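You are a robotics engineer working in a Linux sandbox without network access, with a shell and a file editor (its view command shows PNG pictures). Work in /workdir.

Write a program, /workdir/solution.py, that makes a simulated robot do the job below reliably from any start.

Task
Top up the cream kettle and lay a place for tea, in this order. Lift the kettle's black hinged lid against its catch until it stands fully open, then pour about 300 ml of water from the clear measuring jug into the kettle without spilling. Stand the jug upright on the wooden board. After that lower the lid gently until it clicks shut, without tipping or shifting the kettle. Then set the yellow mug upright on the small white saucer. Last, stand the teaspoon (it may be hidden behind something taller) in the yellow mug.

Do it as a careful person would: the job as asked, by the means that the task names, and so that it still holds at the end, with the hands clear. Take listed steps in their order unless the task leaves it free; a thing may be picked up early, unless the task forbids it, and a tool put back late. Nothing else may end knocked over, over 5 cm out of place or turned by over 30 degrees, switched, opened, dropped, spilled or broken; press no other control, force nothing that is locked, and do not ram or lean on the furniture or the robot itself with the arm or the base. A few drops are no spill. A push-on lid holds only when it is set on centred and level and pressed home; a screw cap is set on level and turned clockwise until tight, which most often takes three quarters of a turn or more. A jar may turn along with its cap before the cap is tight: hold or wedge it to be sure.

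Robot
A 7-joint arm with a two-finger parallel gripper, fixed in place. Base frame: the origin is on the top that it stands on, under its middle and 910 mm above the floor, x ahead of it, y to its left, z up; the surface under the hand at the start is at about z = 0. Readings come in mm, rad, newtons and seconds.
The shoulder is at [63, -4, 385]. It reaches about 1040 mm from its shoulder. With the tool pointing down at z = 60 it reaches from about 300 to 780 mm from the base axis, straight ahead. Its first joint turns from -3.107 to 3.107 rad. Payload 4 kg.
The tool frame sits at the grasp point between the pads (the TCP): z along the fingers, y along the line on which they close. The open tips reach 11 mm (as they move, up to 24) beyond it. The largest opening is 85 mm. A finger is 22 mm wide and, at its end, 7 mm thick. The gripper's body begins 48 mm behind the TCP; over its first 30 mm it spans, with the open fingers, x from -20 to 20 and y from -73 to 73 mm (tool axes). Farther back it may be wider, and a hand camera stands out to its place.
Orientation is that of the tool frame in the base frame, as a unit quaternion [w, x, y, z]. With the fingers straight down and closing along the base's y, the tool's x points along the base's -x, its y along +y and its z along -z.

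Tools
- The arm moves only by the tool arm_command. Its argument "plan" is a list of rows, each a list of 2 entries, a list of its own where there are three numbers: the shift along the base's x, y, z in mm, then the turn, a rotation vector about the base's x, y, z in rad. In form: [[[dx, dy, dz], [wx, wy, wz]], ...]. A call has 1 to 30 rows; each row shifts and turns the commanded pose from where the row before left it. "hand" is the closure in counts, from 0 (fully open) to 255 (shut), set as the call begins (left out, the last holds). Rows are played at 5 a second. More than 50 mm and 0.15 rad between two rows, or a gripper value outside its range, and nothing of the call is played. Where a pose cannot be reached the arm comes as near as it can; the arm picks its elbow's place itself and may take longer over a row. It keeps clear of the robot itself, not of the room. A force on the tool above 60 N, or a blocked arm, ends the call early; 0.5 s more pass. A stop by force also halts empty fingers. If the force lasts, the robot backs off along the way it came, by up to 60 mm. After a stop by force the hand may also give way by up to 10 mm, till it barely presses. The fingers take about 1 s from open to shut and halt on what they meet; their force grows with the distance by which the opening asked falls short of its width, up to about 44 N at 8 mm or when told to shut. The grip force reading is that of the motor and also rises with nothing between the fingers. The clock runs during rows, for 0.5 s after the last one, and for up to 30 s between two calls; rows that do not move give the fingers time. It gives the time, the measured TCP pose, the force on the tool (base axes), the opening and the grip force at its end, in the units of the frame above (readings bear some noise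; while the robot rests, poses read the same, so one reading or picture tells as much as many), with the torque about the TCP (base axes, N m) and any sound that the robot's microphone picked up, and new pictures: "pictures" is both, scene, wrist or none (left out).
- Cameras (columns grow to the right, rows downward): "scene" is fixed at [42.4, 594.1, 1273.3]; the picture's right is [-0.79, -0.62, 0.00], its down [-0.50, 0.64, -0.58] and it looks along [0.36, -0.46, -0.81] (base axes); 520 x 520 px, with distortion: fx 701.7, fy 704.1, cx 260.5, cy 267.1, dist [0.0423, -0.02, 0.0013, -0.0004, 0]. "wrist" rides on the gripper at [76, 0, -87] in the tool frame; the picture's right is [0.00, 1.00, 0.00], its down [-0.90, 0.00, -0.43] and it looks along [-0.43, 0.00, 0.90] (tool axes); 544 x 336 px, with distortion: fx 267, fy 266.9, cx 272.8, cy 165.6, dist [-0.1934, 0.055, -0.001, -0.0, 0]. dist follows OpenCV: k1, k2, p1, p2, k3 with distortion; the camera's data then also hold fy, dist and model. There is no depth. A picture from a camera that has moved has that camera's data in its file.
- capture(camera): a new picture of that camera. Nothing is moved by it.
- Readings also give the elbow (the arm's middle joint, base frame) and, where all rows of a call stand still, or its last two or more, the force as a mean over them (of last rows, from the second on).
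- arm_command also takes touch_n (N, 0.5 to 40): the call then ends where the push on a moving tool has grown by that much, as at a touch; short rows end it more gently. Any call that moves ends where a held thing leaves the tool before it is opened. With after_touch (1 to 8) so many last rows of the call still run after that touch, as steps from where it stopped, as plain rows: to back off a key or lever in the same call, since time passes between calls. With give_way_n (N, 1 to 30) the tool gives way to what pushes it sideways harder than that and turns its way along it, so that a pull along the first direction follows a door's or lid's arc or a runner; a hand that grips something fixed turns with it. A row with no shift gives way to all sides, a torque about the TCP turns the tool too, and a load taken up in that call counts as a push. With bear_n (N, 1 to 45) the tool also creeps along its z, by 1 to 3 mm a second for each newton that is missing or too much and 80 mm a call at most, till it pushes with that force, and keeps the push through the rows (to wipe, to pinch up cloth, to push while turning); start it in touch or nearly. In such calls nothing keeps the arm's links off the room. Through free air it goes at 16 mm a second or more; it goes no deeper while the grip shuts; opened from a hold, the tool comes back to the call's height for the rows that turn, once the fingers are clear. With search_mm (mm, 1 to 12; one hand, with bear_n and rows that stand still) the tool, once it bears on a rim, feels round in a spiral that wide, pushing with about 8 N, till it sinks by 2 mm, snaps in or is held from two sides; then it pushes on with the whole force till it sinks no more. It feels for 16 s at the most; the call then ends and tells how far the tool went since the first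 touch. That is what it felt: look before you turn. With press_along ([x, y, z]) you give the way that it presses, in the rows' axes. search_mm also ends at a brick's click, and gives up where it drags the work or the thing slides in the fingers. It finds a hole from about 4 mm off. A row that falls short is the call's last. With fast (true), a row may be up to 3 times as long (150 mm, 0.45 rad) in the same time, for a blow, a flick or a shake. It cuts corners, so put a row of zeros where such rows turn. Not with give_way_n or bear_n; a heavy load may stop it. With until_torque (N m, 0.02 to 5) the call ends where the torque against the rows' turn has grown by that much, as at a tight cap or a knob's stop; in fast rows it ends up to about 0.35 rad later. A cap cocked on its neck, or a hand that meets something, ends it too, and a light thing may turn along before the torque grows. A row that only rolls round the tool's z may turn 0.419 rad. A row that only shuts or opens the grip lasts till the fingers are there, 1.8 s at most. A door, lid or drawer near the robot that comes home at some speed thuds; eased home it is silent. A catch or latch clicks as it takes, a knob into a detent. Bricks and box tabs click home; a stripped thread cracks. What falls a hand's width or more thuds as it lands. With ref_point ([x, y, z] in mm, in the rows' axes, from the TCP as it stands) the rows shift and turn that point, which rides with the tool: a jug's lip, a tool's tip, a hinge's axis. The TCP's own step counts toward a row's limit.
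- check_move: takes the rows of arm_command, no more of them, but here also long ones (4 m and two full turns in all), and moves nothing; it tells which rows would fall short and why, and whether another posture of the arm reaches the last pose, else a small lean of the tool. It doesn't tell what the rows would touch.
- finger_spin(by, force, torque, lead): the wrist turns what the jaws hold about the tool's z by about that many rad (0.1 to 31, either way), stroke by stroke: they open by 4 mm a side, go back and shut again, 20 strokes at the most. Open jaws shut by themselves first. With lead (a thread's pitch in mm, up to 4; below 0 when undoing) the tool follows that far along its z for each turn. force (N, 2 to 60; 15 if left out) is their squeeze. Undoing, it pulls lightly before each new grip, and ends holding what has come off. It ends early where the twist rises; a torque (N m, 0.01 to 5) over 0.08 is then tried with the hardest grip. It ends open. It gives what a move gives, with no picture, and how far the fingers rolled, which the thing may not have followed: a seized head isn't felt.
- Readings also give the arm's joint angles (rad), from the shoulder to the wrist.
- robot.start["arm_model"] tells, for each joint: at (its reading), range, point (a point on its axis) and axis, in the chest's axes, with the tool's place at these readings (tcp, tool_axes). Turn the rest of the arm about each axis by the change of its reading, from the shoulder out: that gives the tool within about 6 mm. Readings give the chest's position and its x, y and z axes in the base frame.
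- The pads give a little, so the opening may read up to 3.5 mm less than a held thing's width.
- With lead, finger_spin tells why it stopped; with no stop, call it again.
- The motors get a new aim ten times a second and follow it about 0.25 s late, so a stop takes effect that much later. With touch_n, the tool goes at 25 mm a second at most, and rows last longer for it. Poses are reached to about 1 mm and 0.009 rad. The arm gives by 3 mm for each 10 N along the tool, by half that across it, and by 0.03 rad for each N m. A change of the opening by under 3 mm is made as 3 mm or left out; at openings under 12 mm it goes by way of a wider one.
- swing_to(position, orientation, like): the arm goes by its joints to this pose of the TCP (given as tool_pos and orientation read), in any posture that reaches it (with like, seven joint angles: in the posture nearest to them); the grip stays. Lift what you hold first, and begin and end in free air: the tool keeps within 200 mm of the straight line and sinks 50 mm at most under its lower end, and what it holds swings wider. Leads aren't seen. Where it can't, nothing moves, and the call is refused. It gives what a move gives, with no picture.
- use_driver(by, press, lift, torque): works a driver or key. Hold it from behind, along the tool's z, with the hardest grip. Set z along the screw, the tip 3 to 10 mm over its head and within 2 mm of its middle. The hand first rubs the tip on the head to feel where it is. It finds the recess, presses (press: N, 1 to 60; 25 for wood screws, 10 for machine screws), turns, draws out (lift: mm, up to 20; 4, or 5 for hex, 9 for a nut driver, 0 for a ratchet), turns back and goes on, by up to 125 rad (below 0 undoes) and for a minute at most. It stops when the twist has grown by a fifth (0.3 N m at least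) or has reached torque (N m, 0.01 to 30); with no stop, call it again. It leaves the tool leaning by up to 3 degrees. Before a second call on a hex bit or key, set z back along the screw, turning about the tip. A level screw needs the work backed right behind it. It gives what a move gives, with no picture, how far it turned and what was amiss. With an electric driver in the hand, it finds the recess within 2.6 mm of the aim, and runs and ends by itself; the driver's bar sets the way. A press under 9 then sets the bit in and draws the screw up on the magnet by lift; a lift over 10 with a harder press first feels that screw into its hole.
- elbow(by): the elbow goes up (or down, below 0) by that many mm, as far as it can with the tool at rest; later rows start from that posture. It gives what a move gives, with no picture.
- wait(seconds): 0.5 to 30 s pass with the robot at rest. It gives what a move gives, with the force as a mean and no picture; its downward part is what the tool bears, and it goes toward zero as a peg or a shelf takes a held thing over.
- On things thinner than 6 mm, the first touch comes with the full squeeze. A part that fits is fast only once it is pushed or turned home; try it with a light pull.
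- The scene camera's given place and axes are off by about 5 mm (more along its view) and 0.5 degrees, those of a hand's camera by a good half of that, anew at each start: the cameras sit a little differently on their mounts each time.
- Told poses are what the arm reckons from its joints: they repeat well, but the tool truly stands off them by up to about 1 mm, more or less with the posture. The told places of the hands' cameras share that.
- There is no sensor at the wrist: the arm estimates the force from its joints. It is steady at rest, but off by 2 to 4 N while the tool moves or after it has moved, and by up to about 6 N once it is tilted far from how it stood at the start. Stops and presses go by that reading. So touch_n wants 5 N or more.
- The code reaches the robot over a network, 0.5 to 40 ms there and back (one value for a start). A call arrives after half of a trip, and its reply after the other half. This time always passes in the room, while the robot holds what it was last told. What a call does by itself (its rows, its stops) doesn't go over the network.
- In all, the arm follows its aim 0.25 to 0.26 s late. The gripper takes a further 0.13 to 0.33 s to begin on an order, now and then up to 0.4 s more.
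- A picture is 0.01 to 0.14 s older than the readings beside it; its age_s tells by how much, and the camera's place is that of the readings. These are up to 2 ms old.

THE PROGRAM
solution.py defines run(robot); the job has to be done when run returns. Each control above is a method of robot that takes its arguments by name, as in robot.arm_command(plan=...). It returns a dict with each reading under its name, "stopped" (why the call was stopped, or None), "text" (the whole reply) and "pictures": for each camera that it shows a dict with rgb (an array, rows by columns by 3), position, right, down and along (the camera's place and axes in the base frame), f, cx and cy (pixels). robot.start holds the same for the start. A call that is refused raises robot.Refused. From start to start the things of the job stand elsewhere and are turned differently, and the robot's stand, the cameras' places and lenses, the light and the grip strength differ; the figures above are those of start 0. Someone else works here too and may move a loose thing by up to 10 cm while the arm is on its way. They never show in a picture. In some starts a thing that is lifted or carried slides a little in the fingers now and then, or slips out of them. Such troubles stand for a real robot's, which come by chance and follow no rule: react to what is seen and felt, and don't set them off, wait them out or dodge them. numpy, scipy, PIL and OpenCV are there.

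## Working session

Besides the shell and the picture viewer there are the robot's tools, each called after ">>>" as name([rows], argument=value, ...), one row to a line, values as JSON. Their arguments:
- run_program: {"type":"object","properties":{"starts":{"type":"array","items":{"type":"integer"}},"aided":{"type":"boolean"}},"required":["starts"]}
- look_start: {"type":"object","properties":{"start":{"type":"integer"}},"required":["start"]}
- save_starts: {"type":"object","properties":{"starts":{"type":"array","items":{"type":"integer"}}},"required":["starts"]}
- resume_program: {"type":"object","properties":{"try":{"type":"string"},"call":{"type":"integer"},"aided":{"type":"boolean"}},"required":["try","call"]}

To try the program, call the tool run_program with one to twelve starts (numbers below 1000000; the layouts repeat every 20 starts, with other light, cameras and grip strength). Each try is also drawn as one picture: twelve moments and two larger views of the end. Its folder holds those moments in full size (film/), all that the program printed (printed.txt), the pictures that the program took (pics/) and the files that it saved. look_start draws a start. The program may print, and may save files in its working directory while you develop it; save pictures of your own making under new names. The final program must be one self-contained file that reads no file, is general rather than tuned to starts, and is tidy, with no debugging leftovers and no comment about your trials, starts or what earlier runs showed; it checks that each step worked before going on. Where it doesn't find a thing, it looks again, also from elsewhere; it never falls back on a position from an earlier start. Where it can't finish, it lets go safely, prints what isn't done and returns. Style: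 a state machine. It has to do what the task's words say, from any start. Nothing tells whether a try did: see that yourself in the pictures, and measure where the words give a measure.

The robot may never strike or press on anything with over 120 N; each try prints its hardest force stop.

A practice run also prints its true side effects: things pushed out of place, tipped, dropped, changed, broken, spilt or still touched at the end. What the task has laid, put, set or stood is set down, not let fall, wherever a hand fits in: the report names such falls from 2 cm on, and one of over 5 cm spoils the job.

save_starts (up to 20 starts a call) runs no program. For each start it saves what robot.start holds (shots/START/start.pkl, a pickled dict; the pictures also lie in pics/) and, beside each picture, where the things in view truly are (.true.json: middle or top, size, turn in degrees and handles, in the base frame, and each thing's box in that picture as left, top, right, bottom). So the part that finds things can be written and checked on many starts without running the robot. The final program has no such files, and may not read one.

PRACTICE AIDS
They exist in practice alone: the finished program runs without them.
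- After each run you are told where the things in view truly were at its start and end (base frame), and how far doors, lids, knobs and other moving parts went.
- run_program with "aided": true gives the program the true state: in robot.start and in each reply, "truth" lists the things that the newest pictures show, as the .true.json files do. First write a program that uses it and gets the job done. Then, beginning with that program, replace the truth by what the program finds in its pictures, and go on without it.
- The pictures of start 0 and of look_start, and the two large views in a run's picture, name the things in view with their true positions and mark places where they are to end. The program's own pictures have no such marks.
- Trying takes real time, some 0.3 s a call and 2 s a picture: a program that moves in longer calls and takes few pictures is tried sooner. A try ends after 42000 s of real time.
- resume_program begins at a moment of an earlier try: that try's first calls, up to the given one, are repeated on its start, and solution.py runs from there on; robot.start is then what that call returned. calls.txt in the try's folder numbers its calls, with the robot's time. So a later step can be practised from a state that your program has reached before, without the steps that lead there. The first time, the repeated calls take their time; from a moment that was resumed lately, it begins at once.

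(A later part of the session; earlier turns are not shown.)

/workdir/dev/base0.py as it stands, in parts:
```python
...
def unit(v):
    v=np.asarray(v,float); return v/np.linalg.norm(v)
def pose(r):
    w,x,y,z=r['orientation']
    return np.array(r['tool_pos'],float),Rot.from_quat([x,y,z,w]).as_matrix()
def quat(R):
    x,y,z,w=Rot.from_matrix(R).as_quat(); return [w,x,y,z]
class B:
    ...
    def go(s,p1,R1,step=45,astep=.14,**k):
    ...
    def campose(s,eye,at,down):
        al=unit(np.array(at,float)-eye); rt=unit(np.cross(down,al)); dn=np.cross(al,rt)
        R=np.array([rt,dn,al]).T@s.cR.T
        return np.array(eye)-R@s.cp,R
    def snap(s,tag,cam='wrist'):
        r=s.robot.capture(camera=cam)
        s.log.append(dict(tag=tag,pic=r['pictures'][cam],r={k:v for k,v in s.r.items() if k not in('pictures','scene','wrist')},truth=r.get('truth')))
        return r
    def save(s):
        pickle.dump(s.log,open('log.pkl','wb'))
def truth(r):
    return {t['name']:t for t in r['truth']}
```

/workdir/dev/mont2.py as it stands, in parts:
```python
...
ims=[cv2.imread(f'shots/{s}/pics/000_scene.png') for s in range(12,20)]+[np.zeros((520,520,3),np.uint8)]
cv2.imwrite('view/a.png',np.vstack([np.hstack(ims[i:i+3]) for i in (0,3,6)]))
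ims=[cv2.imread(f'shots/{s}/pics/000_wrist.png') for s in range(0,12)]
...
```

View /workdir/runs/002_start0/film.png

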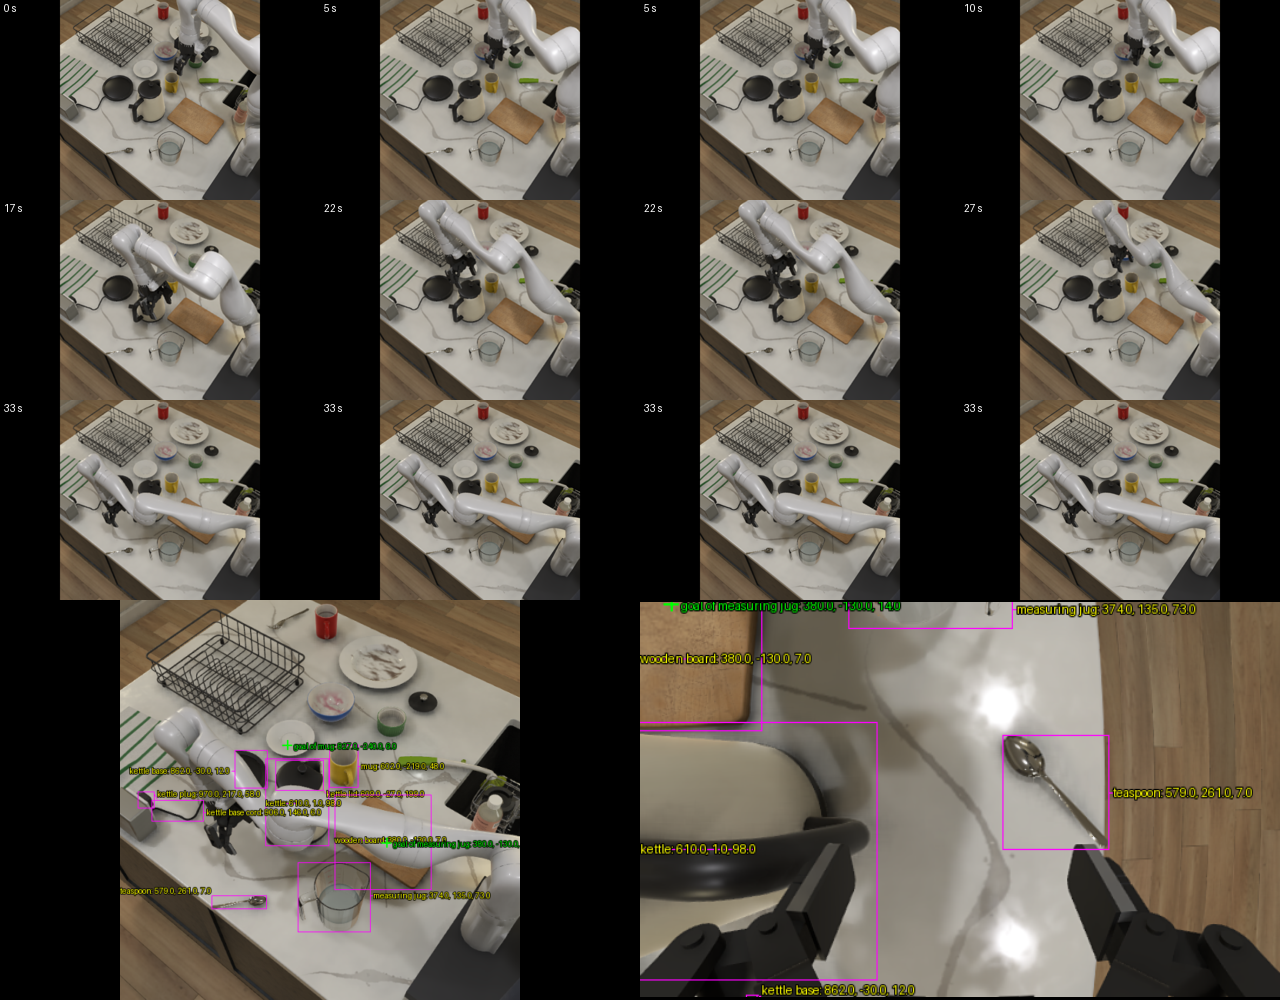

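```bash
cd /workdir; cat > dev/kin0.py <<'E'
def turn(axis,angle):
    x,y,z=axis; K=np.array([[0,-z,y],[z,0,-x],[-y,x,0]])
    return np.eye(3)+np.sin(angle)*K+(1-np.cos(angle))*K@K
def rotvec(R):
    return Rot.from_matrix(R).as_rotvec()
class Arm:
    def __init__(s,start):
        m=start['arm_model']; A=np.array(start['chest axes']).T; o=np.array(start['chest position'])
        s.at=np.array(m['at']); s.lo,s.hi=np.array(m['range']).T
        s.pt=np.array(m['point'])@A.T+o; s.ax=np.array([unit(a) for a in m['axis']])@A.T
        s.tcp=A@m['tcp']+o; s.R=Rot.from_matrix(A@np.array(m['tool_axes']).T).as_matrix()
    def fk(s,q):
        R=np.eye(3); t=np.zeros(3); P=[];A=[]
        for i in range(7):
            P.append(R@s.pt[i]+t); A.append(R@s.ax[i])
            Ri=turn(s.ax[i],q[i]-s.at[i]); t=t+R@(s.pt[i]-Ri@s.pt[i]); R=R@Ri
        return R@s.tcp+t,R@s.R,np.array(P),np.array(A)
    def ik(s,p,R,q,n=60,pull=.3):
        q=np.array(q,float)
        for it in range(n):
            p0,R0,P,A=s.fk(q)
            e=np.r_[(p-p0)/300,rotvec(R@R0.T)]
            J=np.vstack([np.cross(A,p0-P).T/300,A.T])
            Ji=J.T@np.linalg.inv(J@J.T+2e-3*np.eye(6))
            want=np.zeros(7); want[2]=-pull*q[2]
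            dq=Ji@e+(np.eye(7)-np.linalg.pinv(J)@J)@want*(it<n-8)
            q=np.clip(q+dq*min(1,.4/(np.abs(dq).max()+1e-9)),s.lo,s.hi)
            if np.abs(dq).max()<2e-4: break
        return q,np.linalg.norm(e)
    def solve(s,p,R):
        w=p-310*R[:,2]; az=np.arctan2(w[1],w[0]-60); best=None
        for q5,q6 in((0,1.3),(1.5,1.3),(-1.5,1.3),(0,-1),(1.5,-1),(-1.5,-1)):
          for q7 in(-2,0,2):
            q,e=s.ik(p,R,[az,.6,0,1.3,q5,q6,q7])
            m=np.minimum(q-s.lo,s.hi-q).min()
            if e<2e-3 and q[1]>-.6 and abs(q[2])<1 and (best is None or min(m,.3)>best[1]+1e-3): best=(q,min(m,.3))
            if best and best[1]>=.3: return best
        return best
E
cat > /tmp/t.py <<'E'
exec(open('dev/base0.py').read()); exec(open('dev/kin0.py').read())
np.set_printoptions(precision=3,suppress=True,linewidth=150)
for s in range(20):
    d=pickle.load(open(f'shots/{s}/start.pkl','rb'))
    class R_: start=d
    b=B(R_); print(s,b.cp.round(1),b.cR[:,2],b.cR[:,0],d['joint angles'],d['pictures']['wrist']['dist'][:2])
d=pickle.load(open(f'shots/0/start.pkl','rb')); a=Arm(d)
for l in pickle.load(open('runs/002_start0/log.pkl','rb')):
    p,R,_,_=a.fk(l['r']['joint angles']); p1,R1=pose(l['r']); print(p-p1,rotvec(R@R1.T))
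import time; t=time.time(); print(a.solve(np.array([600,0,200.]),np.diag([-1.,1,-1])),time.time()-t)
print(a.solve(np.array([600,0,200.]),np.diag([1.,-1,-1])),time.time()-t)
print(a.fk(np.zeros(7)))
E
python3 /tmp/t.py
```

```text
0 [ 75.9  -0.1 -86. ] [-0.431 -0.001  0.902] [-0.001  1.     0.001] [0.623, 0.213, 1.007, 1.56, -0.18, 1.466, -2.749] [-0.193  0.055]
1 [ 76.    0.8 -86.4] [-0.428  0.     0.904] [-0.  1. -0.] [-1.932, -0.475, -1.257, 1.524, -0.459, 1.754, -2.52] [-0.193  0.055]
2 [ 75.9  -0.1 -86.2] [-0.43   0.002  0.903] [ 0.001  1.    -0.002] [-0.234, 0.232, 0.473, 1.309, -0.105, 1.625, -2.45] [-0.193  0.055]
3 [ 77.3   0.  -86.3] [-0.432  0.001  0.902] [ 0.001  1.    -0.001] [0.407, 0.157, 0.845, 1.316, -0.119, 1.719, -2.726] [-0.193  0.055]
4 [ 75.8   0.2 -86.2] [-0.431 -0.001  0.903] [-0.001  1.     0.001] [-0.496, 0.45, 0.321, 1.21, -0.138, 1.503, -2.342] [-0.193  0.055]
5 [ 75.7   0.3 -86.4] [-0.432  0.     0.902] [ 0.  1. -0.] [0.26, 0.272, -0.457, 1.487, 0.12, 1.412, 2.419] [-0.193  0.055]
6 [ 76.3  -0.6 -86.3] [-0.43  -0.002  0.903] [-0.     1.     0.002] [-0.599, 0.473, 0.422, 1.187, -0.188, 1.518, -2.152] [-0.193  0.055]
7 [ 76.2   0.8 -86.4] [-0.431  0.     0.902] [-0.001  1.    -0.   ] [0.391, 0.264, 0.885, 1.487, -0.202, 1.487, -2.648] [-0.193  0.055]
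8 [ 76.    0.2 -86.3] [-0.43   0.002  0.903] [-0.     1.    -0.002] [-0.857, 0.052, 0.079, 1.553, -0.003, 1.536, -2.204] [-0.193  0.055]
9 [ 75.8   0.1 -86.4] [-0.429  0.002  0.903] [ 0.001  1.    -0.001] [-0.255, 0.009, 0.126, 1.513, 0.0, 1.618, -2.761] [-0.193  0.055]
10 [ 76.7   0.  -86.7] [-0.431 -0.002  0.902] [-0.001  1.     0.002] [-0.752, 0.501, -1.333, 1.484, 0.487, 1.532, 2.574] [-0.193  0.055]
11 [ 76.6   0.1 -86.6] [-0.429  0.001  0.903] [0.002 1.    0.   ] [-0.709, 0.433, -1.354, 1.396, 0.424, 1.639, 2.545] [-0.193  0.055]
12 [ 76.2  -0.4 -86.6] [-0.43  -0.002  0.903] [0.    1.    0.002] [-0.86, 0.527, -1.435, 1.4, 0.525, 1.649, 2.634] [-0.193  0.055]
13 [ 77.    0.3 -86.6] [-0.429  0.     0.903] [0.001 1.    0.   ] [-0.044, 0.508, -0.712, 1.147, 0.323, 1.593, 2.546] [-0.193  0.055]
14 [ 77.    0.5 -86.6] [-0.432  0.     0.902] [0.001 1.    0.   ] [-0.023, 0.522, -0.733, 1.213, 0.34, 1.527, 2.485] [-0.193  0.055]
15 [ 76.   -0.4 -86.4] [-0.429 -0.     0.903] [-0.001  1.     0.   ] [-0.316, 0.325, -0.923, 1.333, 0.257, 1.606, 2.571] [-0.193  0.055]
16 [ 76.2   0.3 -86.7] [-0.43   0.     0.903] [0.001 1.    0.   ] [0.485, 0.237, -0.201, 1.382, 0.051, 1.525, 2.459] [-0.193  0.055]
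17 [ 76.4  -0.6 -86.3] [-0.43   0.     0.903] [0.002 1.    0.001] [0.394, 0.257, 0.869, 1.457, -0.195, 1.515, -2.676] [-0.193  0.055]
18 [ 75.6  -0.5 -86.4] [-0.431  0.002  0.902] [ 0.001  1.    -0.002] [0.377, 0.031, -0.202, 1.513, 0.007, 1.6, 2.562] [-0.193  0.055]
19 [ 77.   -0.4 -86.3] [-0.43   0.     0.903] [-0.002  1.    -0.001] [-0.297, 0.335, -0.946, 1.347, 0.271, 1.59, 2.525] [-0.193  0.055]
[0.453 0.881 0.118] [-0.001 -0.001  0.003]
[-0.2   -0.618 -0.047] [-0.001  0.    -0.001]
[ 0.072 -0.163 -0.048] [ 0.001 -0.001 -0.001]
[ 0.072 -0.163 -0.048] [ 0.001 -0.001 -0.001]
[ 0.072 -0.163 -0.048] [ 0.001 -0.001 -0.001]
[0.205 0.08  0.173] [ 0.    -0.    -0.001]
[0.251 0.557 0.397] [-0.001 -0.001 -0.   ]
[0.518 0.313 0.191] [ 0.001 -0.     0.001]
[ 0.109 -0.08   0.62 ] [0.001 0.001 0.   ]
[ 0.109 -0.08   0.62 ] [0.001 0.001 0.   ]
None 0.22622418403625488
(array([-0.003,  0.745, -0.001,  1.453,  0.001,  0.943,  0.002]), 0.3) 0.23622417449951172
(array([  60.192,    1.36 , 1429.546]), array([[-1.,  0.,  0.],
       [-0., -1., -0.],
       [ 0., -0.,  1.]]), array([[  60.2  ,    0.1  ,  256.6  ],
       [  60.148,   -5.282,  384.9  ],
       [  60.179,  -11.611,  595.281],
       [  60.229,   -5.291,  805.694],
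       [  60.235,    1.128, 1014.151],
       [  60.241,    1.315, 1120.045],
       [  60.234,    1.422, 1287.445]]), array([[ 0.,  0.,  1.],
       [-0.,  1.,  0.],
       [-0., -0., -1.],
       [-0.,  1.,  0.],
       [-0., -0., -1.],
       [-0.,  1., -0.],
       [-0.,  0., -1.]]))
```

```bash
cd /workdir; cat > dev/e2.py <<'E'
def spheres(arm,q):
    p,R,P,A=arm.fk(q); S=[]
    for a,b_ in((1,3),(3,5),(5,6)):
        for t in np.linspace(0,1,7): S.append([*(P[a]*(1-t)+P[b_]*t),50])
    for c,r in(([0,0,0],25),([0,45,-5],22),([0,-45,-5],22),([0,55,-55],25),([0,-55,-55],25),([0,0,-70],40),([0,0,-120],45),([80,0,-100],30),([-50,0,-120],30),([55,0,-170],45)):
        S.append([*(p+R@c),r])
    return np.array(S)
def clear(S,obs):
    d=(S[:,2]-S[:,3]).min()
    for x,y,r,h in obs:
        dr=np.maximum(np.hypot(S[:,0]-x,S[:,1]-y)-r,0); dz=np.maximum(S[:,2]-h,0)
        d=min(d,(np.hypot(dr,dz)-S[:,3]).min())
    return d
def run(robot):
    b=B(robot); arm=Arm(robot.start); T=truth(robot.start)
    obs=[(*T['kettle']['centre'][:2],112,235),(*T['measuring jug']['centre'][:2],88,147),(*T['mug']['centre'][:2],60,97),(*T['dish soap cap']['centre'][:2],32,195),(950,250,100,100),(1200,-250,250,140),(0,-300,120,400),(0,0,150,150)]
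    def visit(tag,eye,at,downs):
        for down in downs:
            p,R=b.campose(np.array(eye,float),at,down)
            s=arm.solve(p,R)
            if not s or s[1]<.1 or clear(spheres(arm,s[0]),obs)<15: continue
            up=np.array([p[0],p[1],max(p[2],380)]); q,e=arm.ik(up,R,s[0])
            if e>2e-3 or np.minimum(q-arm.lo,arm.hi-q).min()<.05: continue
            p0,R0=pose(b.r)
            if p0[2]<378: b.go([p0[0],p0[1],380],R0)
            try: b.r=robot.swing_to(position=up.tolist(),orientation=quat(R),like=q.tolist())
            except robot.Refused as e: print(tag,'refused',e); continue
            b.go(p,R,pictures='none'); b.r=robot.wait(seconds=.5); b.snap(tag); print(tag,b.r['joint angles'],s[0].round(2),b.r['time_s'])
            return
        print(tag,'no')
    for x,y in((400,-150),(400,150),(650,200),(650,-200),(750,0)):
        visit('over',[x,y,560],[x,y,0],[[-1,0,0]])
    for n,z,d,views in(('measuring jug',90,260,[(90,0)]+[(e,a) for e in(30,) for a in range(0,360,45)]+[(60,a) for a in (0,90,180,270)]),('kettle',200,200,[(90,0)]+[(25,a) for a in range(0,360,45)]),('mug',60,200,[(90,0),(40,0),(40,90),(40,180),(40,270)]),('teaspoon',0,190,[(90,0),(45,0),(45,90),(45,180),(45,270)]),('saucer',0,220,[(90,0),(45,0),(45,90),(45,180),(45,270)])):
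        c=np.array(T[n].get('centre') or T[n]['top']); c[2]=z
        for el,az in views:
            e=np.radians(el); a=np.radians(az+T[n]['yaw'])
            eye=c+d*np.array([np.cos(e)*np.cos(a),np.cos(e)*np.sin(a),np.sin(e)])
            visit(f'{n} {el} {az}',eye,c,[[-1,0,0]] if el==90 else [[0,0,-1],[0,0,1]])
    b.save()
E
cat dev/base0.py dev/kin0.py dev/e2.py > solution.py
```

```text
(no output)
```

>>> run_program(starts=[0,4], aided=true)

```text
start 0: the program ran to its end; ended at 209 s after 92 calls; force stops 0; side effects: none; picture: runs/003_start0/film.png
truly, at the start (base frame, mm): kettle lid middle [609.0, -27.0, 199.0], turned to -0.0 degrees (shut 0.0, open 82.0); measuring jug middle [374.0, 135.0, 73.0], turned 56.0 degrees; kettle middle [610.0, 1.0, 98.0], turned 90.0 degrees; board top [380.0, -130.0, 14.0], turned 0.0 degrees; mug middle [602.0, -219.0, 48.0], turned 145.0 degrees; saucer top [827.0, -240.0, 6.0], turned -84.0 degrees; teaspoon middle [579.0, 261.0, 7.0], turned -135.0 degrees; dish soap cap middle [193.0, -274.0, 183.0], turned -110.0 degrees
truly, at the end (base frame, mm): kettle lid middle [609.0, -27.0, 199.0], turned to -0.0 degrees (shut 0.0, open 82.0); measuring jug middle [374.0, 135.0, 73.0], turned 56.0 degrees; kettle middle [610.0, 1.0, 98.0], turned 90.0 degrees; board top [380.0, -130.0, 14.0], turned 0.0 degrees; mug middle [602.0, -219.0, 48.0], turned 145.0 degrees; saucer top [827.0, -240.0, 6.0], turned -84.0 degrees; teaspoon middle [579.0, 261.0, 7.0], turned -135.0 degrees; saucer middle [827.0, -240.0, 10.0], turned -84.0 degrees; cereal bowl middle [800.0, -410.0, 34.0], turned 0.0 degrees; kettle base middle [862.0, -30.0, 12.0], turned 0.0 degrees; kettle switch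 middle [707.0, 25.0, 22.0], turned to -0.0 degrees (shut 0.0, open 14.0); ramekin middle [615.0, -480.0, 23.0], turned 0.0 degrees; dish rack middle [1150.0, -310.0, 63.0], turned 0.0 degrees; wooden board middle [380.0, -130.0, 7.0], turned 0.0 degrees; kettle base cord middle [906.0, 146.0, 6.0]; sink stopper middle [590.0, -630.0, 17.0], turned 0.0 degrees
truly, parts that move: kettle lid turns from 0 (shut) to 82 (open) degrees: -0 at the start, -0 to -0 on the way, -0 at the end; kettle switch turns from 0 (shut) to 14 (open) degrees: -0 at the start, -0 to -0 on the way, -0 at the end
.014, -0.501] [ 0.44  0.39 -0.    1.33  0.22  1.03 -0.51] 12.3
over [-0.461, 0.386, -0.021, 1.335, -0.213, 1.021, 0.522] [-0.44  0.39 -0.    1.33 -0.22  1.03  0.52] 17.9
over [0.014, 0.524, 0.028, 1.108, -0.016, 1.061, 0.007] [-0.    0.53 -0.    1.11  0.    1.06  0.  ] 22.0
measuring jug 90 0 no
measuring jug 30 0 [0.656, 0.963, -0.017, 1.204, 0.187, 1.552, 0.246] [ 0.66  0.96 -0.    1.21  0.18  1.55  0.26] 28.5
measuring jug 30 45 [0.993, 0.763, -0.03, 1.682, 0.443, 1.201, 0.475] [ 1.01  0.76 -0.    1.68  0.43  1.19  0.49] 35.3
measuring jug 30 90 [1.721, 1.354, -0.007, 1.841, -2.316, -1.463, -0.038] [ 1.73  1.35 -0.    1.84 -2.32 -1.46 -0.04] 52.2
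measuring jug 30 135 no
measuring jug 30 180 no
measuring jug 30 225 [-0.684, 1.389, -0.037, 1.45, 2.44, -1.702, -0.223] [-0.66  1.39  0.    1.45  2.42 -1.72 -0.2 ] 78.2
measuring jug 30 270 no
measuring jug 30 315 no
measuring jug 60 0 [0.482, 0.442, -0.024, 1.909, 0.061, 0.859, 0.433] [ 0.5   0.44 -0.    1.91  0.05  0.86  0.45] 94.0
measuring jug 60 90 [1.518, 0.763, 0.005, 2.231, -2.196, -1.051, 0.152] [ 1.51  0.76 -0.    2.24 -2.19 -1.05  0.14] 107.3
measuring jug 60 180 refused it found no way there; nothing moved
measuring jug 60 180 no
measuring jug 60 270 [0.246, 0.405, -0.002, 1.974, -0.075, 0.812, -0.785] [ 0.24  0.41 -0.    1.97 -0.08  0.82 -0.78] 121.9
kettle 90 0 [0.0, 0.365, -0.002, 1.934, 0.012, 0.394, -0.003] [-0.01  0.36 -0.01  1.93  0.01  0.4  -0.  ] 128.8
kettle 25 0 no
kettle 25 45 no
kettle 25 90 no
kettle 25 135 no
kettle 25 180 no
kettle 25 225 no
kettle 25 270 no
kettle 25 315 no
mug 90 0 [-0.693, 0.74, -0.244, 1.895, -0.426, 0.141, 0.951] [-0.76  0.76 -0.35  1.88  0.06  0.14  0.5 ] 138.1
mug 40 0 no
mug 40 90 [-0.703, 0.937, -0.023, 1.367, -0.508, 0.944, -1.164] [-0.69  0.94 -0.    1.37 -0.53  0.94 -1.15] 149.8
mug 40 180 no
mug 40 270 no
teaspoon 90 0 [0.871, 0.906, 0.351, 1.895, 0.536, 0.021, -1.23] [ 0.85  0.9   0.32  1.89  0.95  0.04 -1.63] 159.5
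teaspoon 45 0 no
teaspoon 45 90 [0.241, 1.15, -0.035, 1.059, -0.293, 1.122, -0.888] [ 0.26  1.15 -0.    1.06 -0.32  1.13 -0.88] 169.8
teaspoon 45 180 no
teaspoon 45 270 [0.747, 1.0, 0.084, 1.454, 0.421, 0.707, 1.335] [ 0.7   1.   -0.    1.46  0.52  0.73  1.25] 183.5
saucer 90 0 [-0.401, 1.147, -0.059, 0.997, -0.19, 0.59, 0.524] [-0.39  1.15 -0.02  0.99 -0.26  0.6   0.57] 192.8
saucer 45 0 no
saucer 45 90 no
saucer 45 180 no
saucer 45 270 [-0.408, 1.176, -0.024, 0.911, -0.202, 0.768, -2.512] [-0.4   1.17  0.    0.92 -0.24  0.77 -2.49] 209.1

start 4: the program ran to its end; ended at 208 s after 88 calls; force stops 0; side effects: none; picture: runs/003_start4/film.png
truly, at the start (base frame, mm): kettle lid middle [659.0, -27.0, 199.0], turned to -0.0 degrees (shut 0.0, open 82.0); measuring jug middle [445.0, 197.0, 73.0], turned 167.0 degrees; kettle middle [660.0, 1.0, 98.0], turned 90.0 degrees; board top [453.0, -122.0, 14.0], turned 103.0 degrees; mug middle [679.0, -228.0, 48.0], turned 77.0 degrees; saucer top [850.0, -230.0, 6.0], turned 0.0 degrees; teaspoon middle [676.0, 237.0, 7.0], turned 40.0 degrees; dish soap cap middle [243.0, -274.0, 183.0], turned -110.0 degrees; dish soap bottle middle [243.0, -274.0, 95.0], turned -110.0 degrees
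truly, at the end (base frame, mm): kettle lid middle [659.0, -27.0, 199.0], turned to -0.0 degrees (shut 0.0, open 82.0); measuring jug middle [445.0, 197.0, 73.0], turned 167.0 degrees; kettle middle [660.0, 1.0, 98.0], turned 90.0 degrees; board top [453.0, -122.0, 14.0], turned 103.0 degrees; mug middle [679.0, -228.0, 48.0], turned 77.0 degrees; saucer top [850.0, -230.0, 6.0], turned 0.0 degrees; teaspoon middle [676.0, 237.0, 7.0], turned 40.0 degrees; saucer middle [850.0, -230.0, 10.0], turned 0.0 degrees; cereal bowl middle [850.0, -410.0, 34.0], turned 0.0 degrees; kettle base middle [912.0, -30.0, 12.0], turned 0.0 degrees; kettle switch middle [757.0, 25.0, 22.0], turned to -0.0 degrees (shut 0.0, open 14.0); ramekin middle [665.0, -480.0, 23.0], turned 0.0 degrees; wooden board middle [453.0, -122.0, 7.0], turned 103.0 degrees; dish rack middle [1200.0, -310.0, 63.0], turned 0.0 degrees; kettle base cord middle [956.0, 146.0, 6.0]; dish brush middle [418.0, -447.0, -22.0], turned 32.0 degrees
truly, parts that move: kettle lid turns from 0 (shut) to 82 (open) degrees: -0 at the start, -0 to -0 on the way, -0 at the end; kettle switch turns from 0 (shut) to 14 (open) degrees: -0 at the start, -0 to -0 on the way, -0 at the end
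 -0.83] 6.9
over [0.456, 0.387, 0.026, 1.326, 0.202, 1.028, -0.503] [ 0.44  0.39 -0.    1.33  0.22  1.03 -0.51] 11.2
over [-0.44, 0.387, 0.0, 1.328, -0.213, 1.031, 0.511] [-0.44  0.39 -0.    1.33 -0.22  1.03  0.52] 16.8
over [0.0, 0.531, 0.003, 1.1, -0.002, 1.07, 0.0] [-0.    0.53 -0.    1.11  0.    1.06  0.  ] 20.9
measuring jug 90 0 [0.84, 0.307, 0.148, 2.279, 0.866, 0.312, -1.503] [ 0.73  0.31  0.    2.27  0.94  0.36 -1.59] 26.9
measuring jug 30 0 [1.772, 1.396, 0.017, 2.1, -1.943, -1.339, -0.321] [ 1.76  1.4   0.    2.1  -1.94 -1.35 -0.33] 42.9
measuring jug 30 45 no
measuring jug 30 90 refused it found no way there; nothing moved
measuring jug 30 90 [-0.328, 0.56, -0.094, 2.225, 2.114, -0.654, 2.527] [-0.26  0.56 -0.    2.23  2.07 -0.7   2.57] 66.4
measuring jug 30 135 no
measuring jug 30 180 no
measuring jug 30 225 no
measuring jug 30 270 no
measuring jug 30 315 [1.08, 0.773, -0.014, 1.662, 0.59, 1.115, 0.667] [ 1.09  0.77 -0.    1.66  0.58  1.12  0.68] 81.3
measuring jug 60 0 [1.459, 0.747, 0.035, 2.416, -1.648, -0.941, -0.019] [ 1.43  0.75 -0.    2.41 -1.65 -0.97 -0.02] 95.0
measuring jug 60 90 refused it found no way there; nothing moved
measuring jug 60 90 [0.337, 0.417, 0.01, 1.953, -0.103, 0.733, -2.053] [ 0.33  0.42 -0.    1.95 -0.1   0.73 -2.05] 111.6
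measuring jug 60 180 [0.374, 0.599, -0.007, 1.618, -0.047, 0.99, -0.583] [ 0.38  0.6  -0.    1.61 -0.05  0.99 -0.57] 120.8
measuring jug 60 270 [0.562, 0.586, -0.033, 1.639, 0.087, 0.977, 0.703] [ 0.58  0.59 -0.    1.64  0.07  0.97  0.72] 129.5
kettle 90 0 [0.007, 0.461, 0.009, 1.768, -0.007, 0.469, 0.01] [-0.    0.46 -0.01  1.77  0.01  0.47 -0.01] 136.0
kettle 25 0 no
kettle 25 45 no
kettle 25 90 no
kettle 25 135 no
kettle 25 180 no
kettle 25 225 no
kettle 25 270 no
kettle 25 315 no
mug 90 0 [-0.559, 0.831, -0.15, 1.628, -0.304, 0.3, 0.752] [-0.57  0.83 -0.16  1.63 -0.27  0.3   0.73] 145.2
mug 40 0 no
mug 40 90 [-0.4, 0.796, 0.002, 1.724, -0.358, 0.209, -2.637] [-0.4   0.8   0.01  1.72 -0.38  0.22 -2.61] 162.3
mug 40 180 no
mug 40 270 no
teaspoon 90 0 no
teaspoon 45 0 no
teaspoon 45 90 [0.579, 1.127, 0.017, 1.11, 0.407, 0.901, 1.445] [ 0.57  1.13 -0.    1.1   0.43  0.91  1.43] 182.0
teaspoon 45 180 no
teaspoon 45 270 no
saucer 90 0 [-0.37, 1.194, -0.044, 0.88, -0.182, 0.656, 0.483] [-0.36  1.19 -0.01  0.88 -0.23  0.66  0.51] 192.0
saucer 45 0 no
saucer 45 90 no
saucer 45 180 [-0.356, 1.206, -0.014, 0.843, -0.147, 0.778, -2.704] [-0.35  1.2   0.    0.84 -0.17  0.78 -2.69] 207.8
saucer 45 270 no
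```

```bash
cd /workdir; cat > dev/show.py <<'E'
import sys,pickle,cv2,numpy as np
def mont(ims,cols,out,scale=1):
    h=max(i.shape[0] for i in ims); w=max(i.shape[1] for i in ims)
    ims=[np.pad(i,((0,h-i.shape[0]),(0,w-i.shape[1]),(0,0))) for i in ims]
    while len(ims)%cols: ims.append(np.zeros_like(ims[0]))
    M=np.vstack([np.hstack(ims[i:i+cols]) for i in range(0,len(ims),cols)])
    if scale!=1: M=cv2.resize(M,None,fx=scale,fy=scale,interpolation=cv2.INTER_CUBIC if scale>1 else cv2.INTER_AREA)
    cv2.imwrite(out,M)
if __name__=='__main__':
    pat=sys.argv[1]; cols=int(sys.argv[2]); ims=[]
    for f in sys.argv[3:]:
        for i,l in enumerate(pickle.load(open(f'runs/{f}/log.pkl','rb'))):
            if any(p in l['tag'] for p in pat.split('|')):
                im=np.ascontiguousarray(l['pic']['rgb'][:,:,::-1]); cv2.putText(im,f"{i} {l['tag']}",(3,14),0,.5,(0,255,255),1); ims.append(im)
    mont(ims,cols,'view/a.png'); print(len(ims))
E
python3 dev/show.py jug 3 003_start0 003_start4
```

```text
15
```

View /workdir/view/a.png

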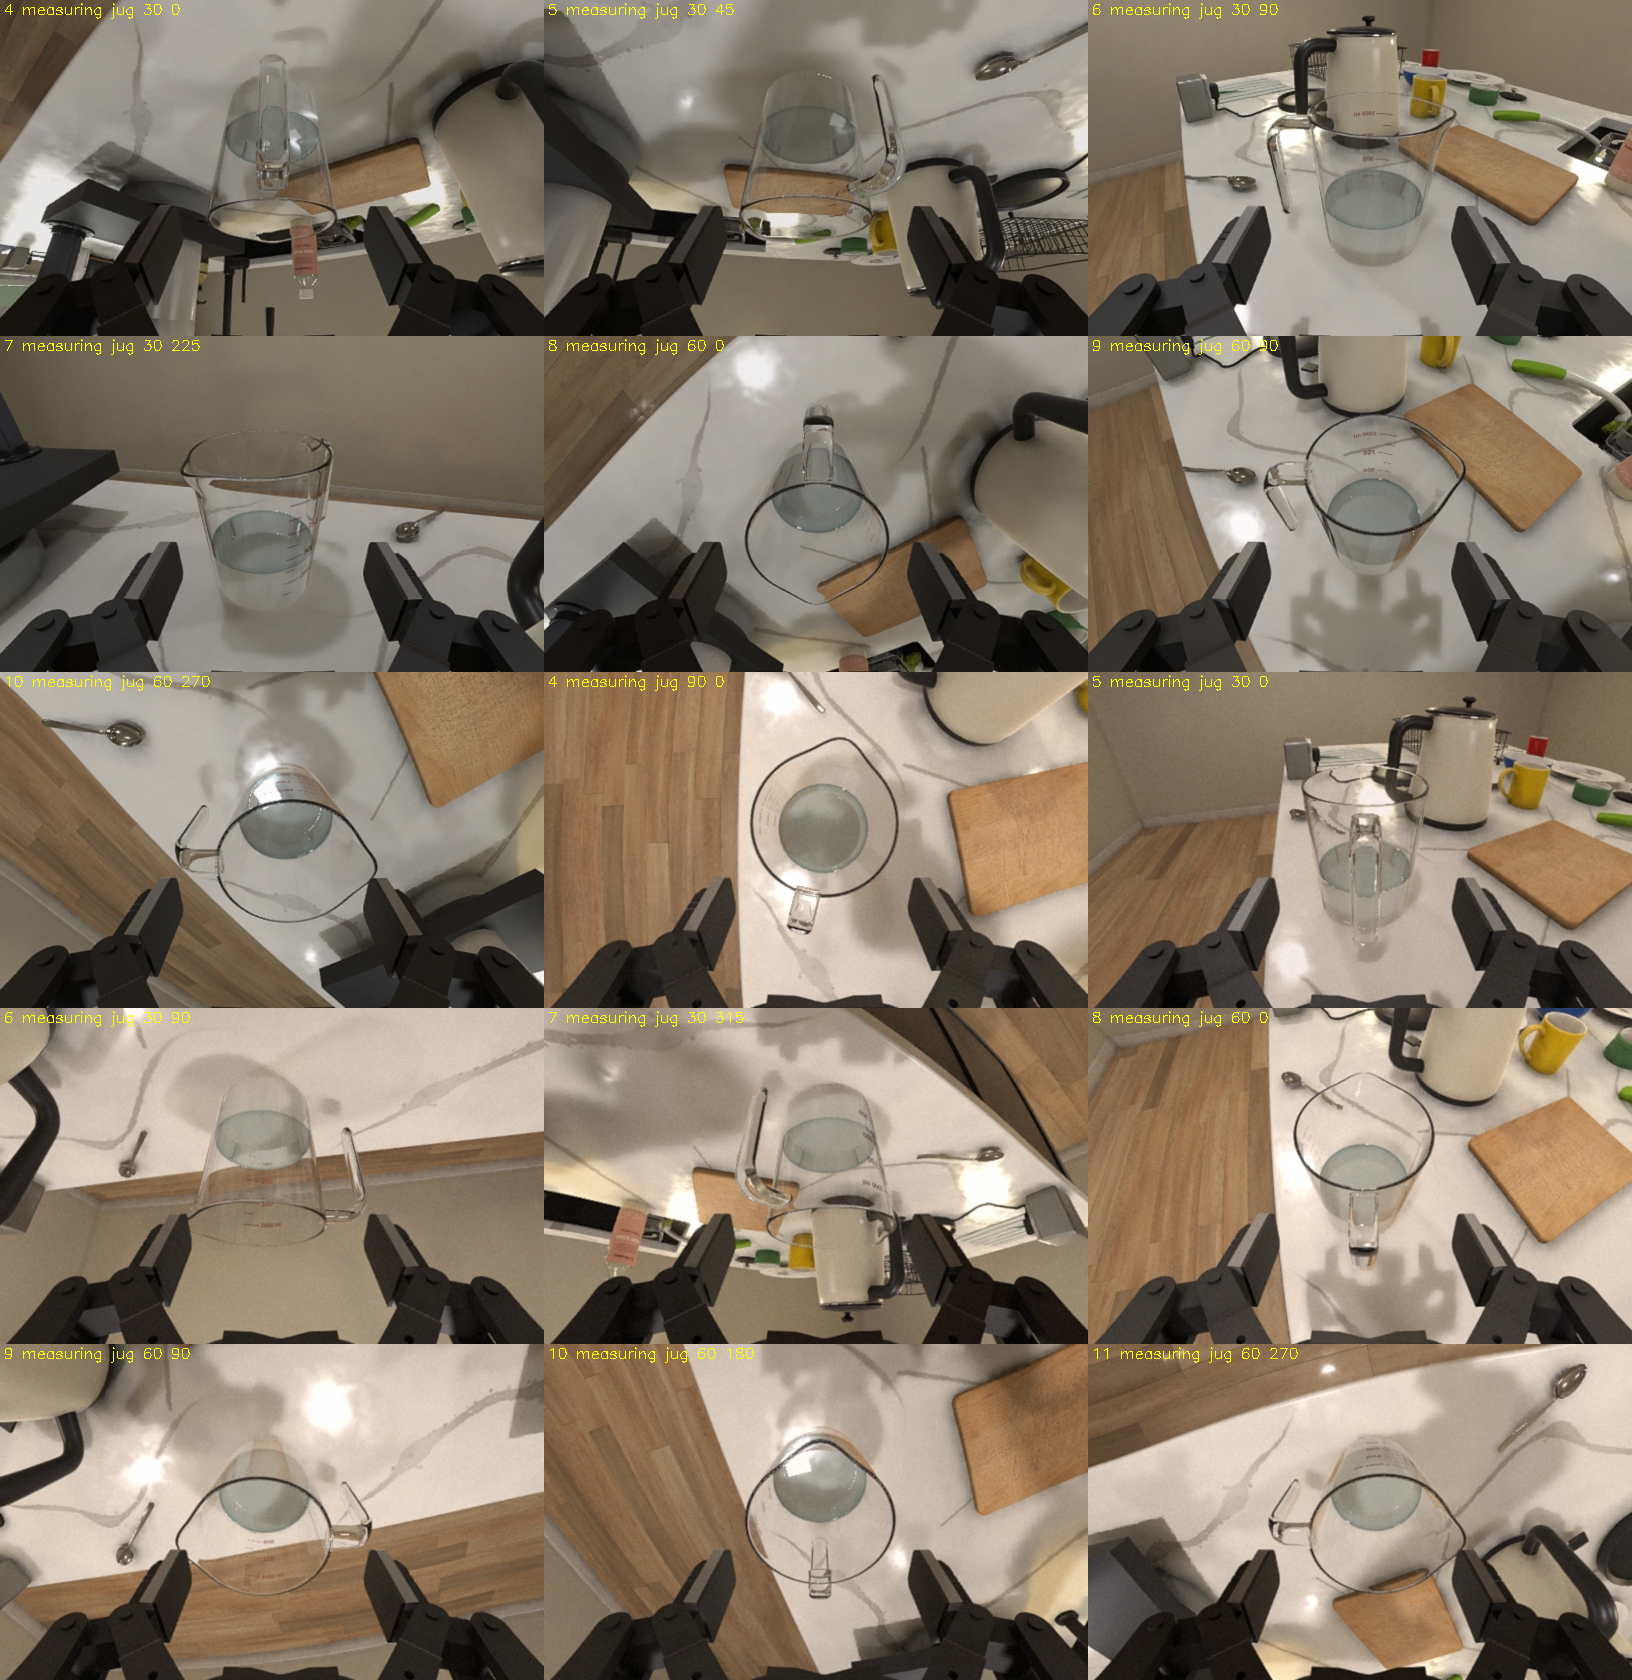

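```bash
cd /workdir; python3 dev/show.py "kettle|mug|spoon|saucer 90" 3 003_start0 003_start4; cp view/a.png view/b.png;  python3 dev/show.py "over" 3 003_start0 
```

```text
12
4
```

View /workdir/view/b.png

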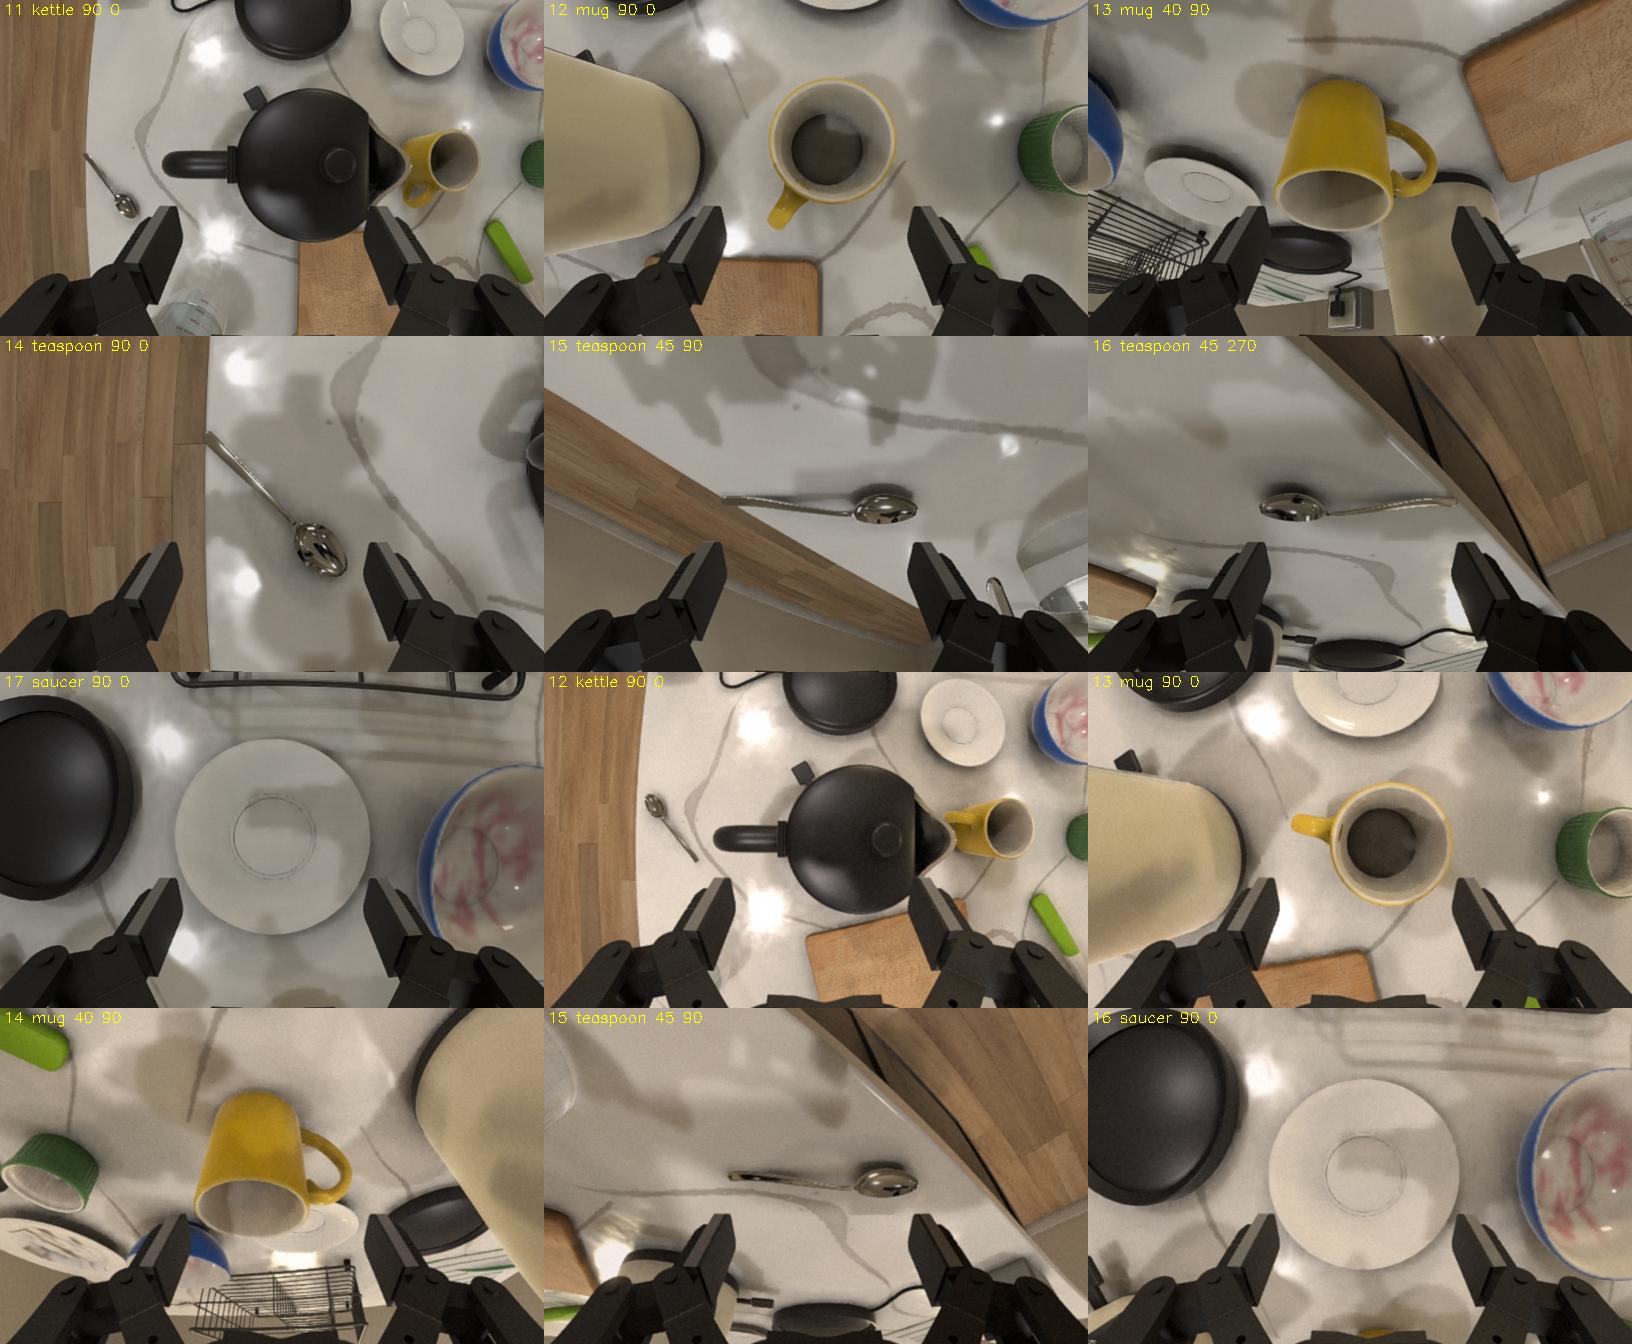

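View /workdir/view/a.png

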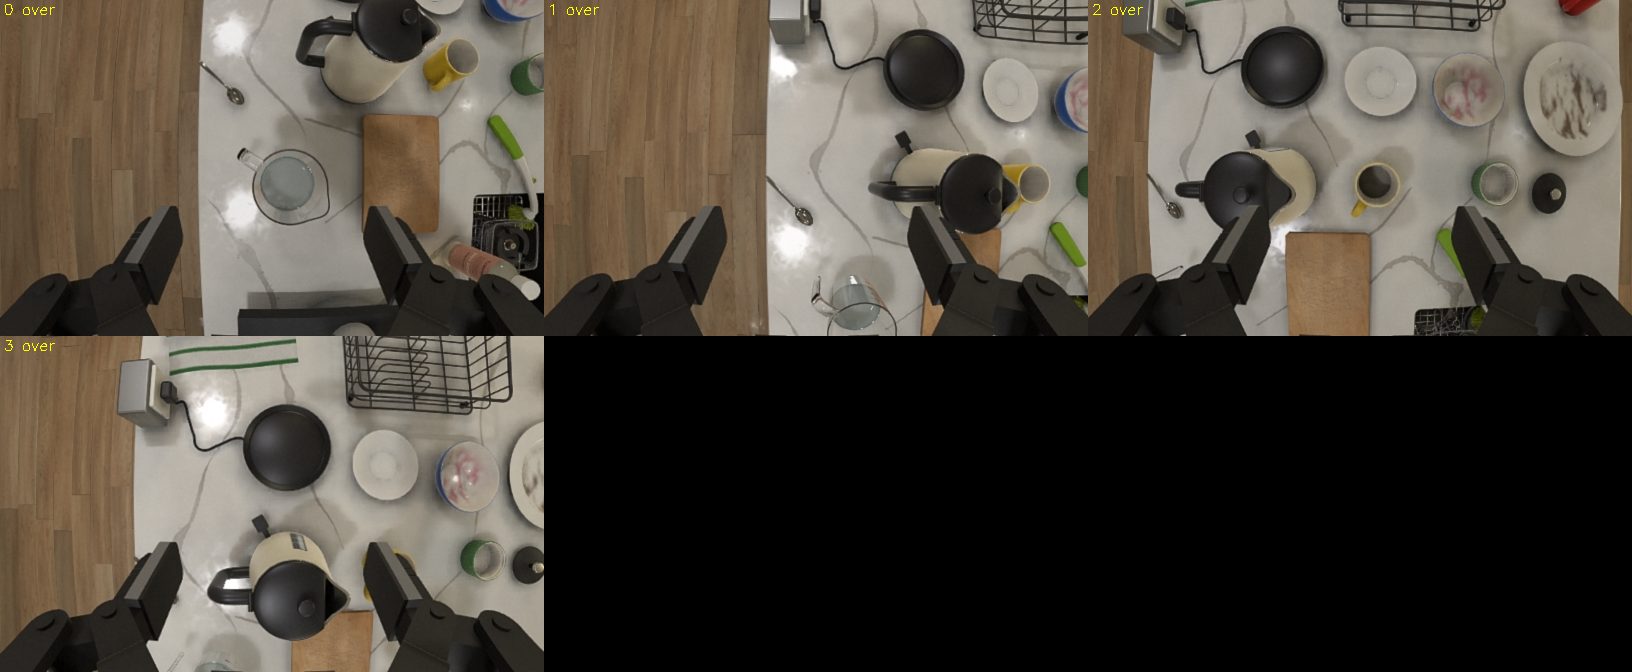

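```bash
cd /workdir; cat > dev/ba.py <<'E'
import sys,pickle,cv2,numpy as np
from scipy.optimize import least_squares
from scipy.spatial.transform import Rotation as Rot
np.set_printoptions(precision=3,suppress=True,linewidth=150)
def K(p): return np.array([[p['f'],0,p['cx']],[0,p['fy'],p['cy']],[0,0,1]])
def camR(p):
    return Rot.from_matrix(np.array([p['right'],p['down'],p['along']]).T).as_matrix()
def und(p,uv,d=(0,0,0,0)):
    k=K(p); k[0,0]*=1+d[0]; k[1,1]*=1+d[0]; k[0,2]+=d[1]; k[1,2]+=d[2]; dist=np.array(p['dist'],float); dist[0]+=d[3]
    x=cv2.undistortPointsIter(np.array(uv,float).reshape(-1,1,2),k,dist,None,None,(3,30,1e-9)).reshape(-1,2)
    return np.c_[x,np.ones(len(x))]
def matches(pics):
    sift=cv2.SIFT_create(contrastThreshold=.015); F=[]
    for p in pics:
        g=cv2.cvtColor(p['rgb'],cv2.COLOR_RGB2GRAY); m=np.full(g.shape,255,np.uint8); m[195:,:200]=0; m[195:,345:]=0; m[315:]=0
        g2=cv2.resize(g,None,fx=2,fy=2,interpolation=cv2.INTER_CUBIC)
        k,d=sift.detectAndCompute(g2,cv2.resize(m,None,fx=2,fy=2)); F.append(((np.array([x.pt for x in k])-.25+.5)/2-.5,d))
    M=[]
    for i in range(len(pics)):
        for j in range(i):
            mm=[a for a,b in cv2.BFMatcher().knnMatch(F[i][1],F[j][1],k=2) if a.distance<.75*b.distance]
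            if len(mm)>8: M.append((i,j,F[i][0][[m.queryIdx for m in mm]],F[j][0][[m.trainIdx for m in mm]]))
    return M
def res(x,pics,M,full=False):
    out=[];X=[]; dR=Rot.from_rotvec(x[3:6]/100).as_matrix(); d=x[6:10]*[.01,1,1,.01] if len(x)>6 else (0,0,0,0)
    for i,j,a,b in M:
        Ri,Rj=camR(pics[i]),camR(pics[j]); oi=pics[i]['position']+Ri@x[:3]; oj=pics[j]['position']+Rj@x[:3]
        u=und(pics[i],a,d)@(Ri@dR).T; v=und(pics[j],b,d)@(Rj@dR).T
        u/=np.linalg.norm(u,axis=1)[:,None]; v/=np.linalg.norm(v,axis=1)[:,None]
        n=np.cross(u,v); nn=np.linalg.norm(n,axis=1); w=oj-oi
        s=np.sum(np.cross(w,v)*n,1)/nn**2; t=np.sum(np.cross(w,u)*n,1)/nn**2
        out.append((n@w)/nn/np.hypot(s,t)*267); X.append(np.c_[oi+u*s[:,None],s,t])
    return (out,X) if full else np.concatenate(out)
def calib(pics,intr=False,verbose=True):
    M=matches(pics); x=np.zeros(6)
    for th in(8,3,1.5):
        r,X=res(x,pics,M,True); M2=[]
        for (i,j,a,b),e,P in zip(M,r,X):
            k=(abs(e)<th)&(P[:,3]>100)&(P[:,4]>100)&(P[:,2]>-930)&(P[:,2]<250)
            if k.sum()>4: M2.append((i,j,a[k],b[k]))
        s=least_squares(res,x,args=(pics,M2),loss='soft_l1',f_scale=.4); x=s.x
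    sd=np.sqrt(np.diag(np.linalg.inv(s.jac.T@s.jac)))*.4
    if verbose: print(len(s.fun),np.median(abs(s.fun)),x,sd)
    if intr:
        s=least_squares(res,np.r_[x,0,0,0,0],args=(pics,M2),loss='soft_l1',f_scale=.4); print(np.median(abs(s.fun)),s.x,np.sqrt(np.diag(np.linalg.inv(s.jac.T@s.jac)))*.4)
    Z=np.concatenate(res(x,pics,M2,True)[1])[:,2]
    if verbose: print('z',np.histogram(Z,np.arange(-6,20,2))[0],np.median(Z[Z<-800]))
    return x
if __name__=='__main__':
    for f in sys.argv[1:]:
        L=pickle.load(open(f'runs/{f}/log.pkl','rb')); pics=[l['pic'] for l in L if l['pic']['rgb'].shape[1]==544]
        print(f,{k:v for k,v in pics[0].items() if k in('f','fy','cx','cy','dist')})
        x=calib(pics,True); np.save(f'runs/{f}/cal.npy',x)
E
time python3 dev/ba.py 003_start0 003_start4
```

```text
003_start0 {'f': 267.0, 'cx': 272.8, 'cy': 165.6, 'fy': 266.9, 'dist': array([-0.193,  0.055, -0.001, -0.   ,  0.   ])}
643 0.18915988030215636 [ 0.666  1.331  3.307 -0.306 -0.149 -0.037] [0.171 0.211 0.527 0.04  0.041 0.031]
0.18058993558899394 [ 0.676  1.416  2.7   -0.42  -0.247 -0.032  0.085 -0.271  0.36   0.054] [0.208 0.221 0.801 0.155 0.126 0.033 0.123 0.415 0.415 0.064]
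z [14 57 98 60 17  9 11 11 10 10 10  8] -908.9954061188884
003_start4 {'f': 267.0, 'cx': 272.8, 'cy': 165.6, 'fy': 266.9, 'dist': array([-0.193,  0.055, -0.001, -0.   ,  0.   ])}
631 0.26068755054628084 [-1.395  1.386 -4.055  0.699 -0.621 -0.115] [0.217 0.344 0.484 0.061 0.046 0.039]
0.2579915435258743 [-1.551  1.553 -3.688  0.903 -0.899 -0.121 -0.248 -0.954 -0.468  0.104] [0.217 0.383 0.828 0.176 0.125 0.039 0.172 0.37  0.492 0.095]
z [ 7 28 63 51 30 23 11  9 11 22 21 12] -902.8232279623621
real	0m9.541s
user	0m12.084s
sys	0m0.602s
```

```bash
cd /workdir; python3 - <<'E'
import cv2,numpy as np,sys
sys.path.insert(0,'dev')
from show import mont
ims=[]
for s in (0,4,5,9):
    im=cv2.imread(f'shots/{s}/pics/000_wrist.png')[190:,100:444]
    ims.append((255*(im/255.)**.6).astype(np.uint8))
mont(ims,2,'view/a.png',2.3)
E
```

```text
(no output)
```

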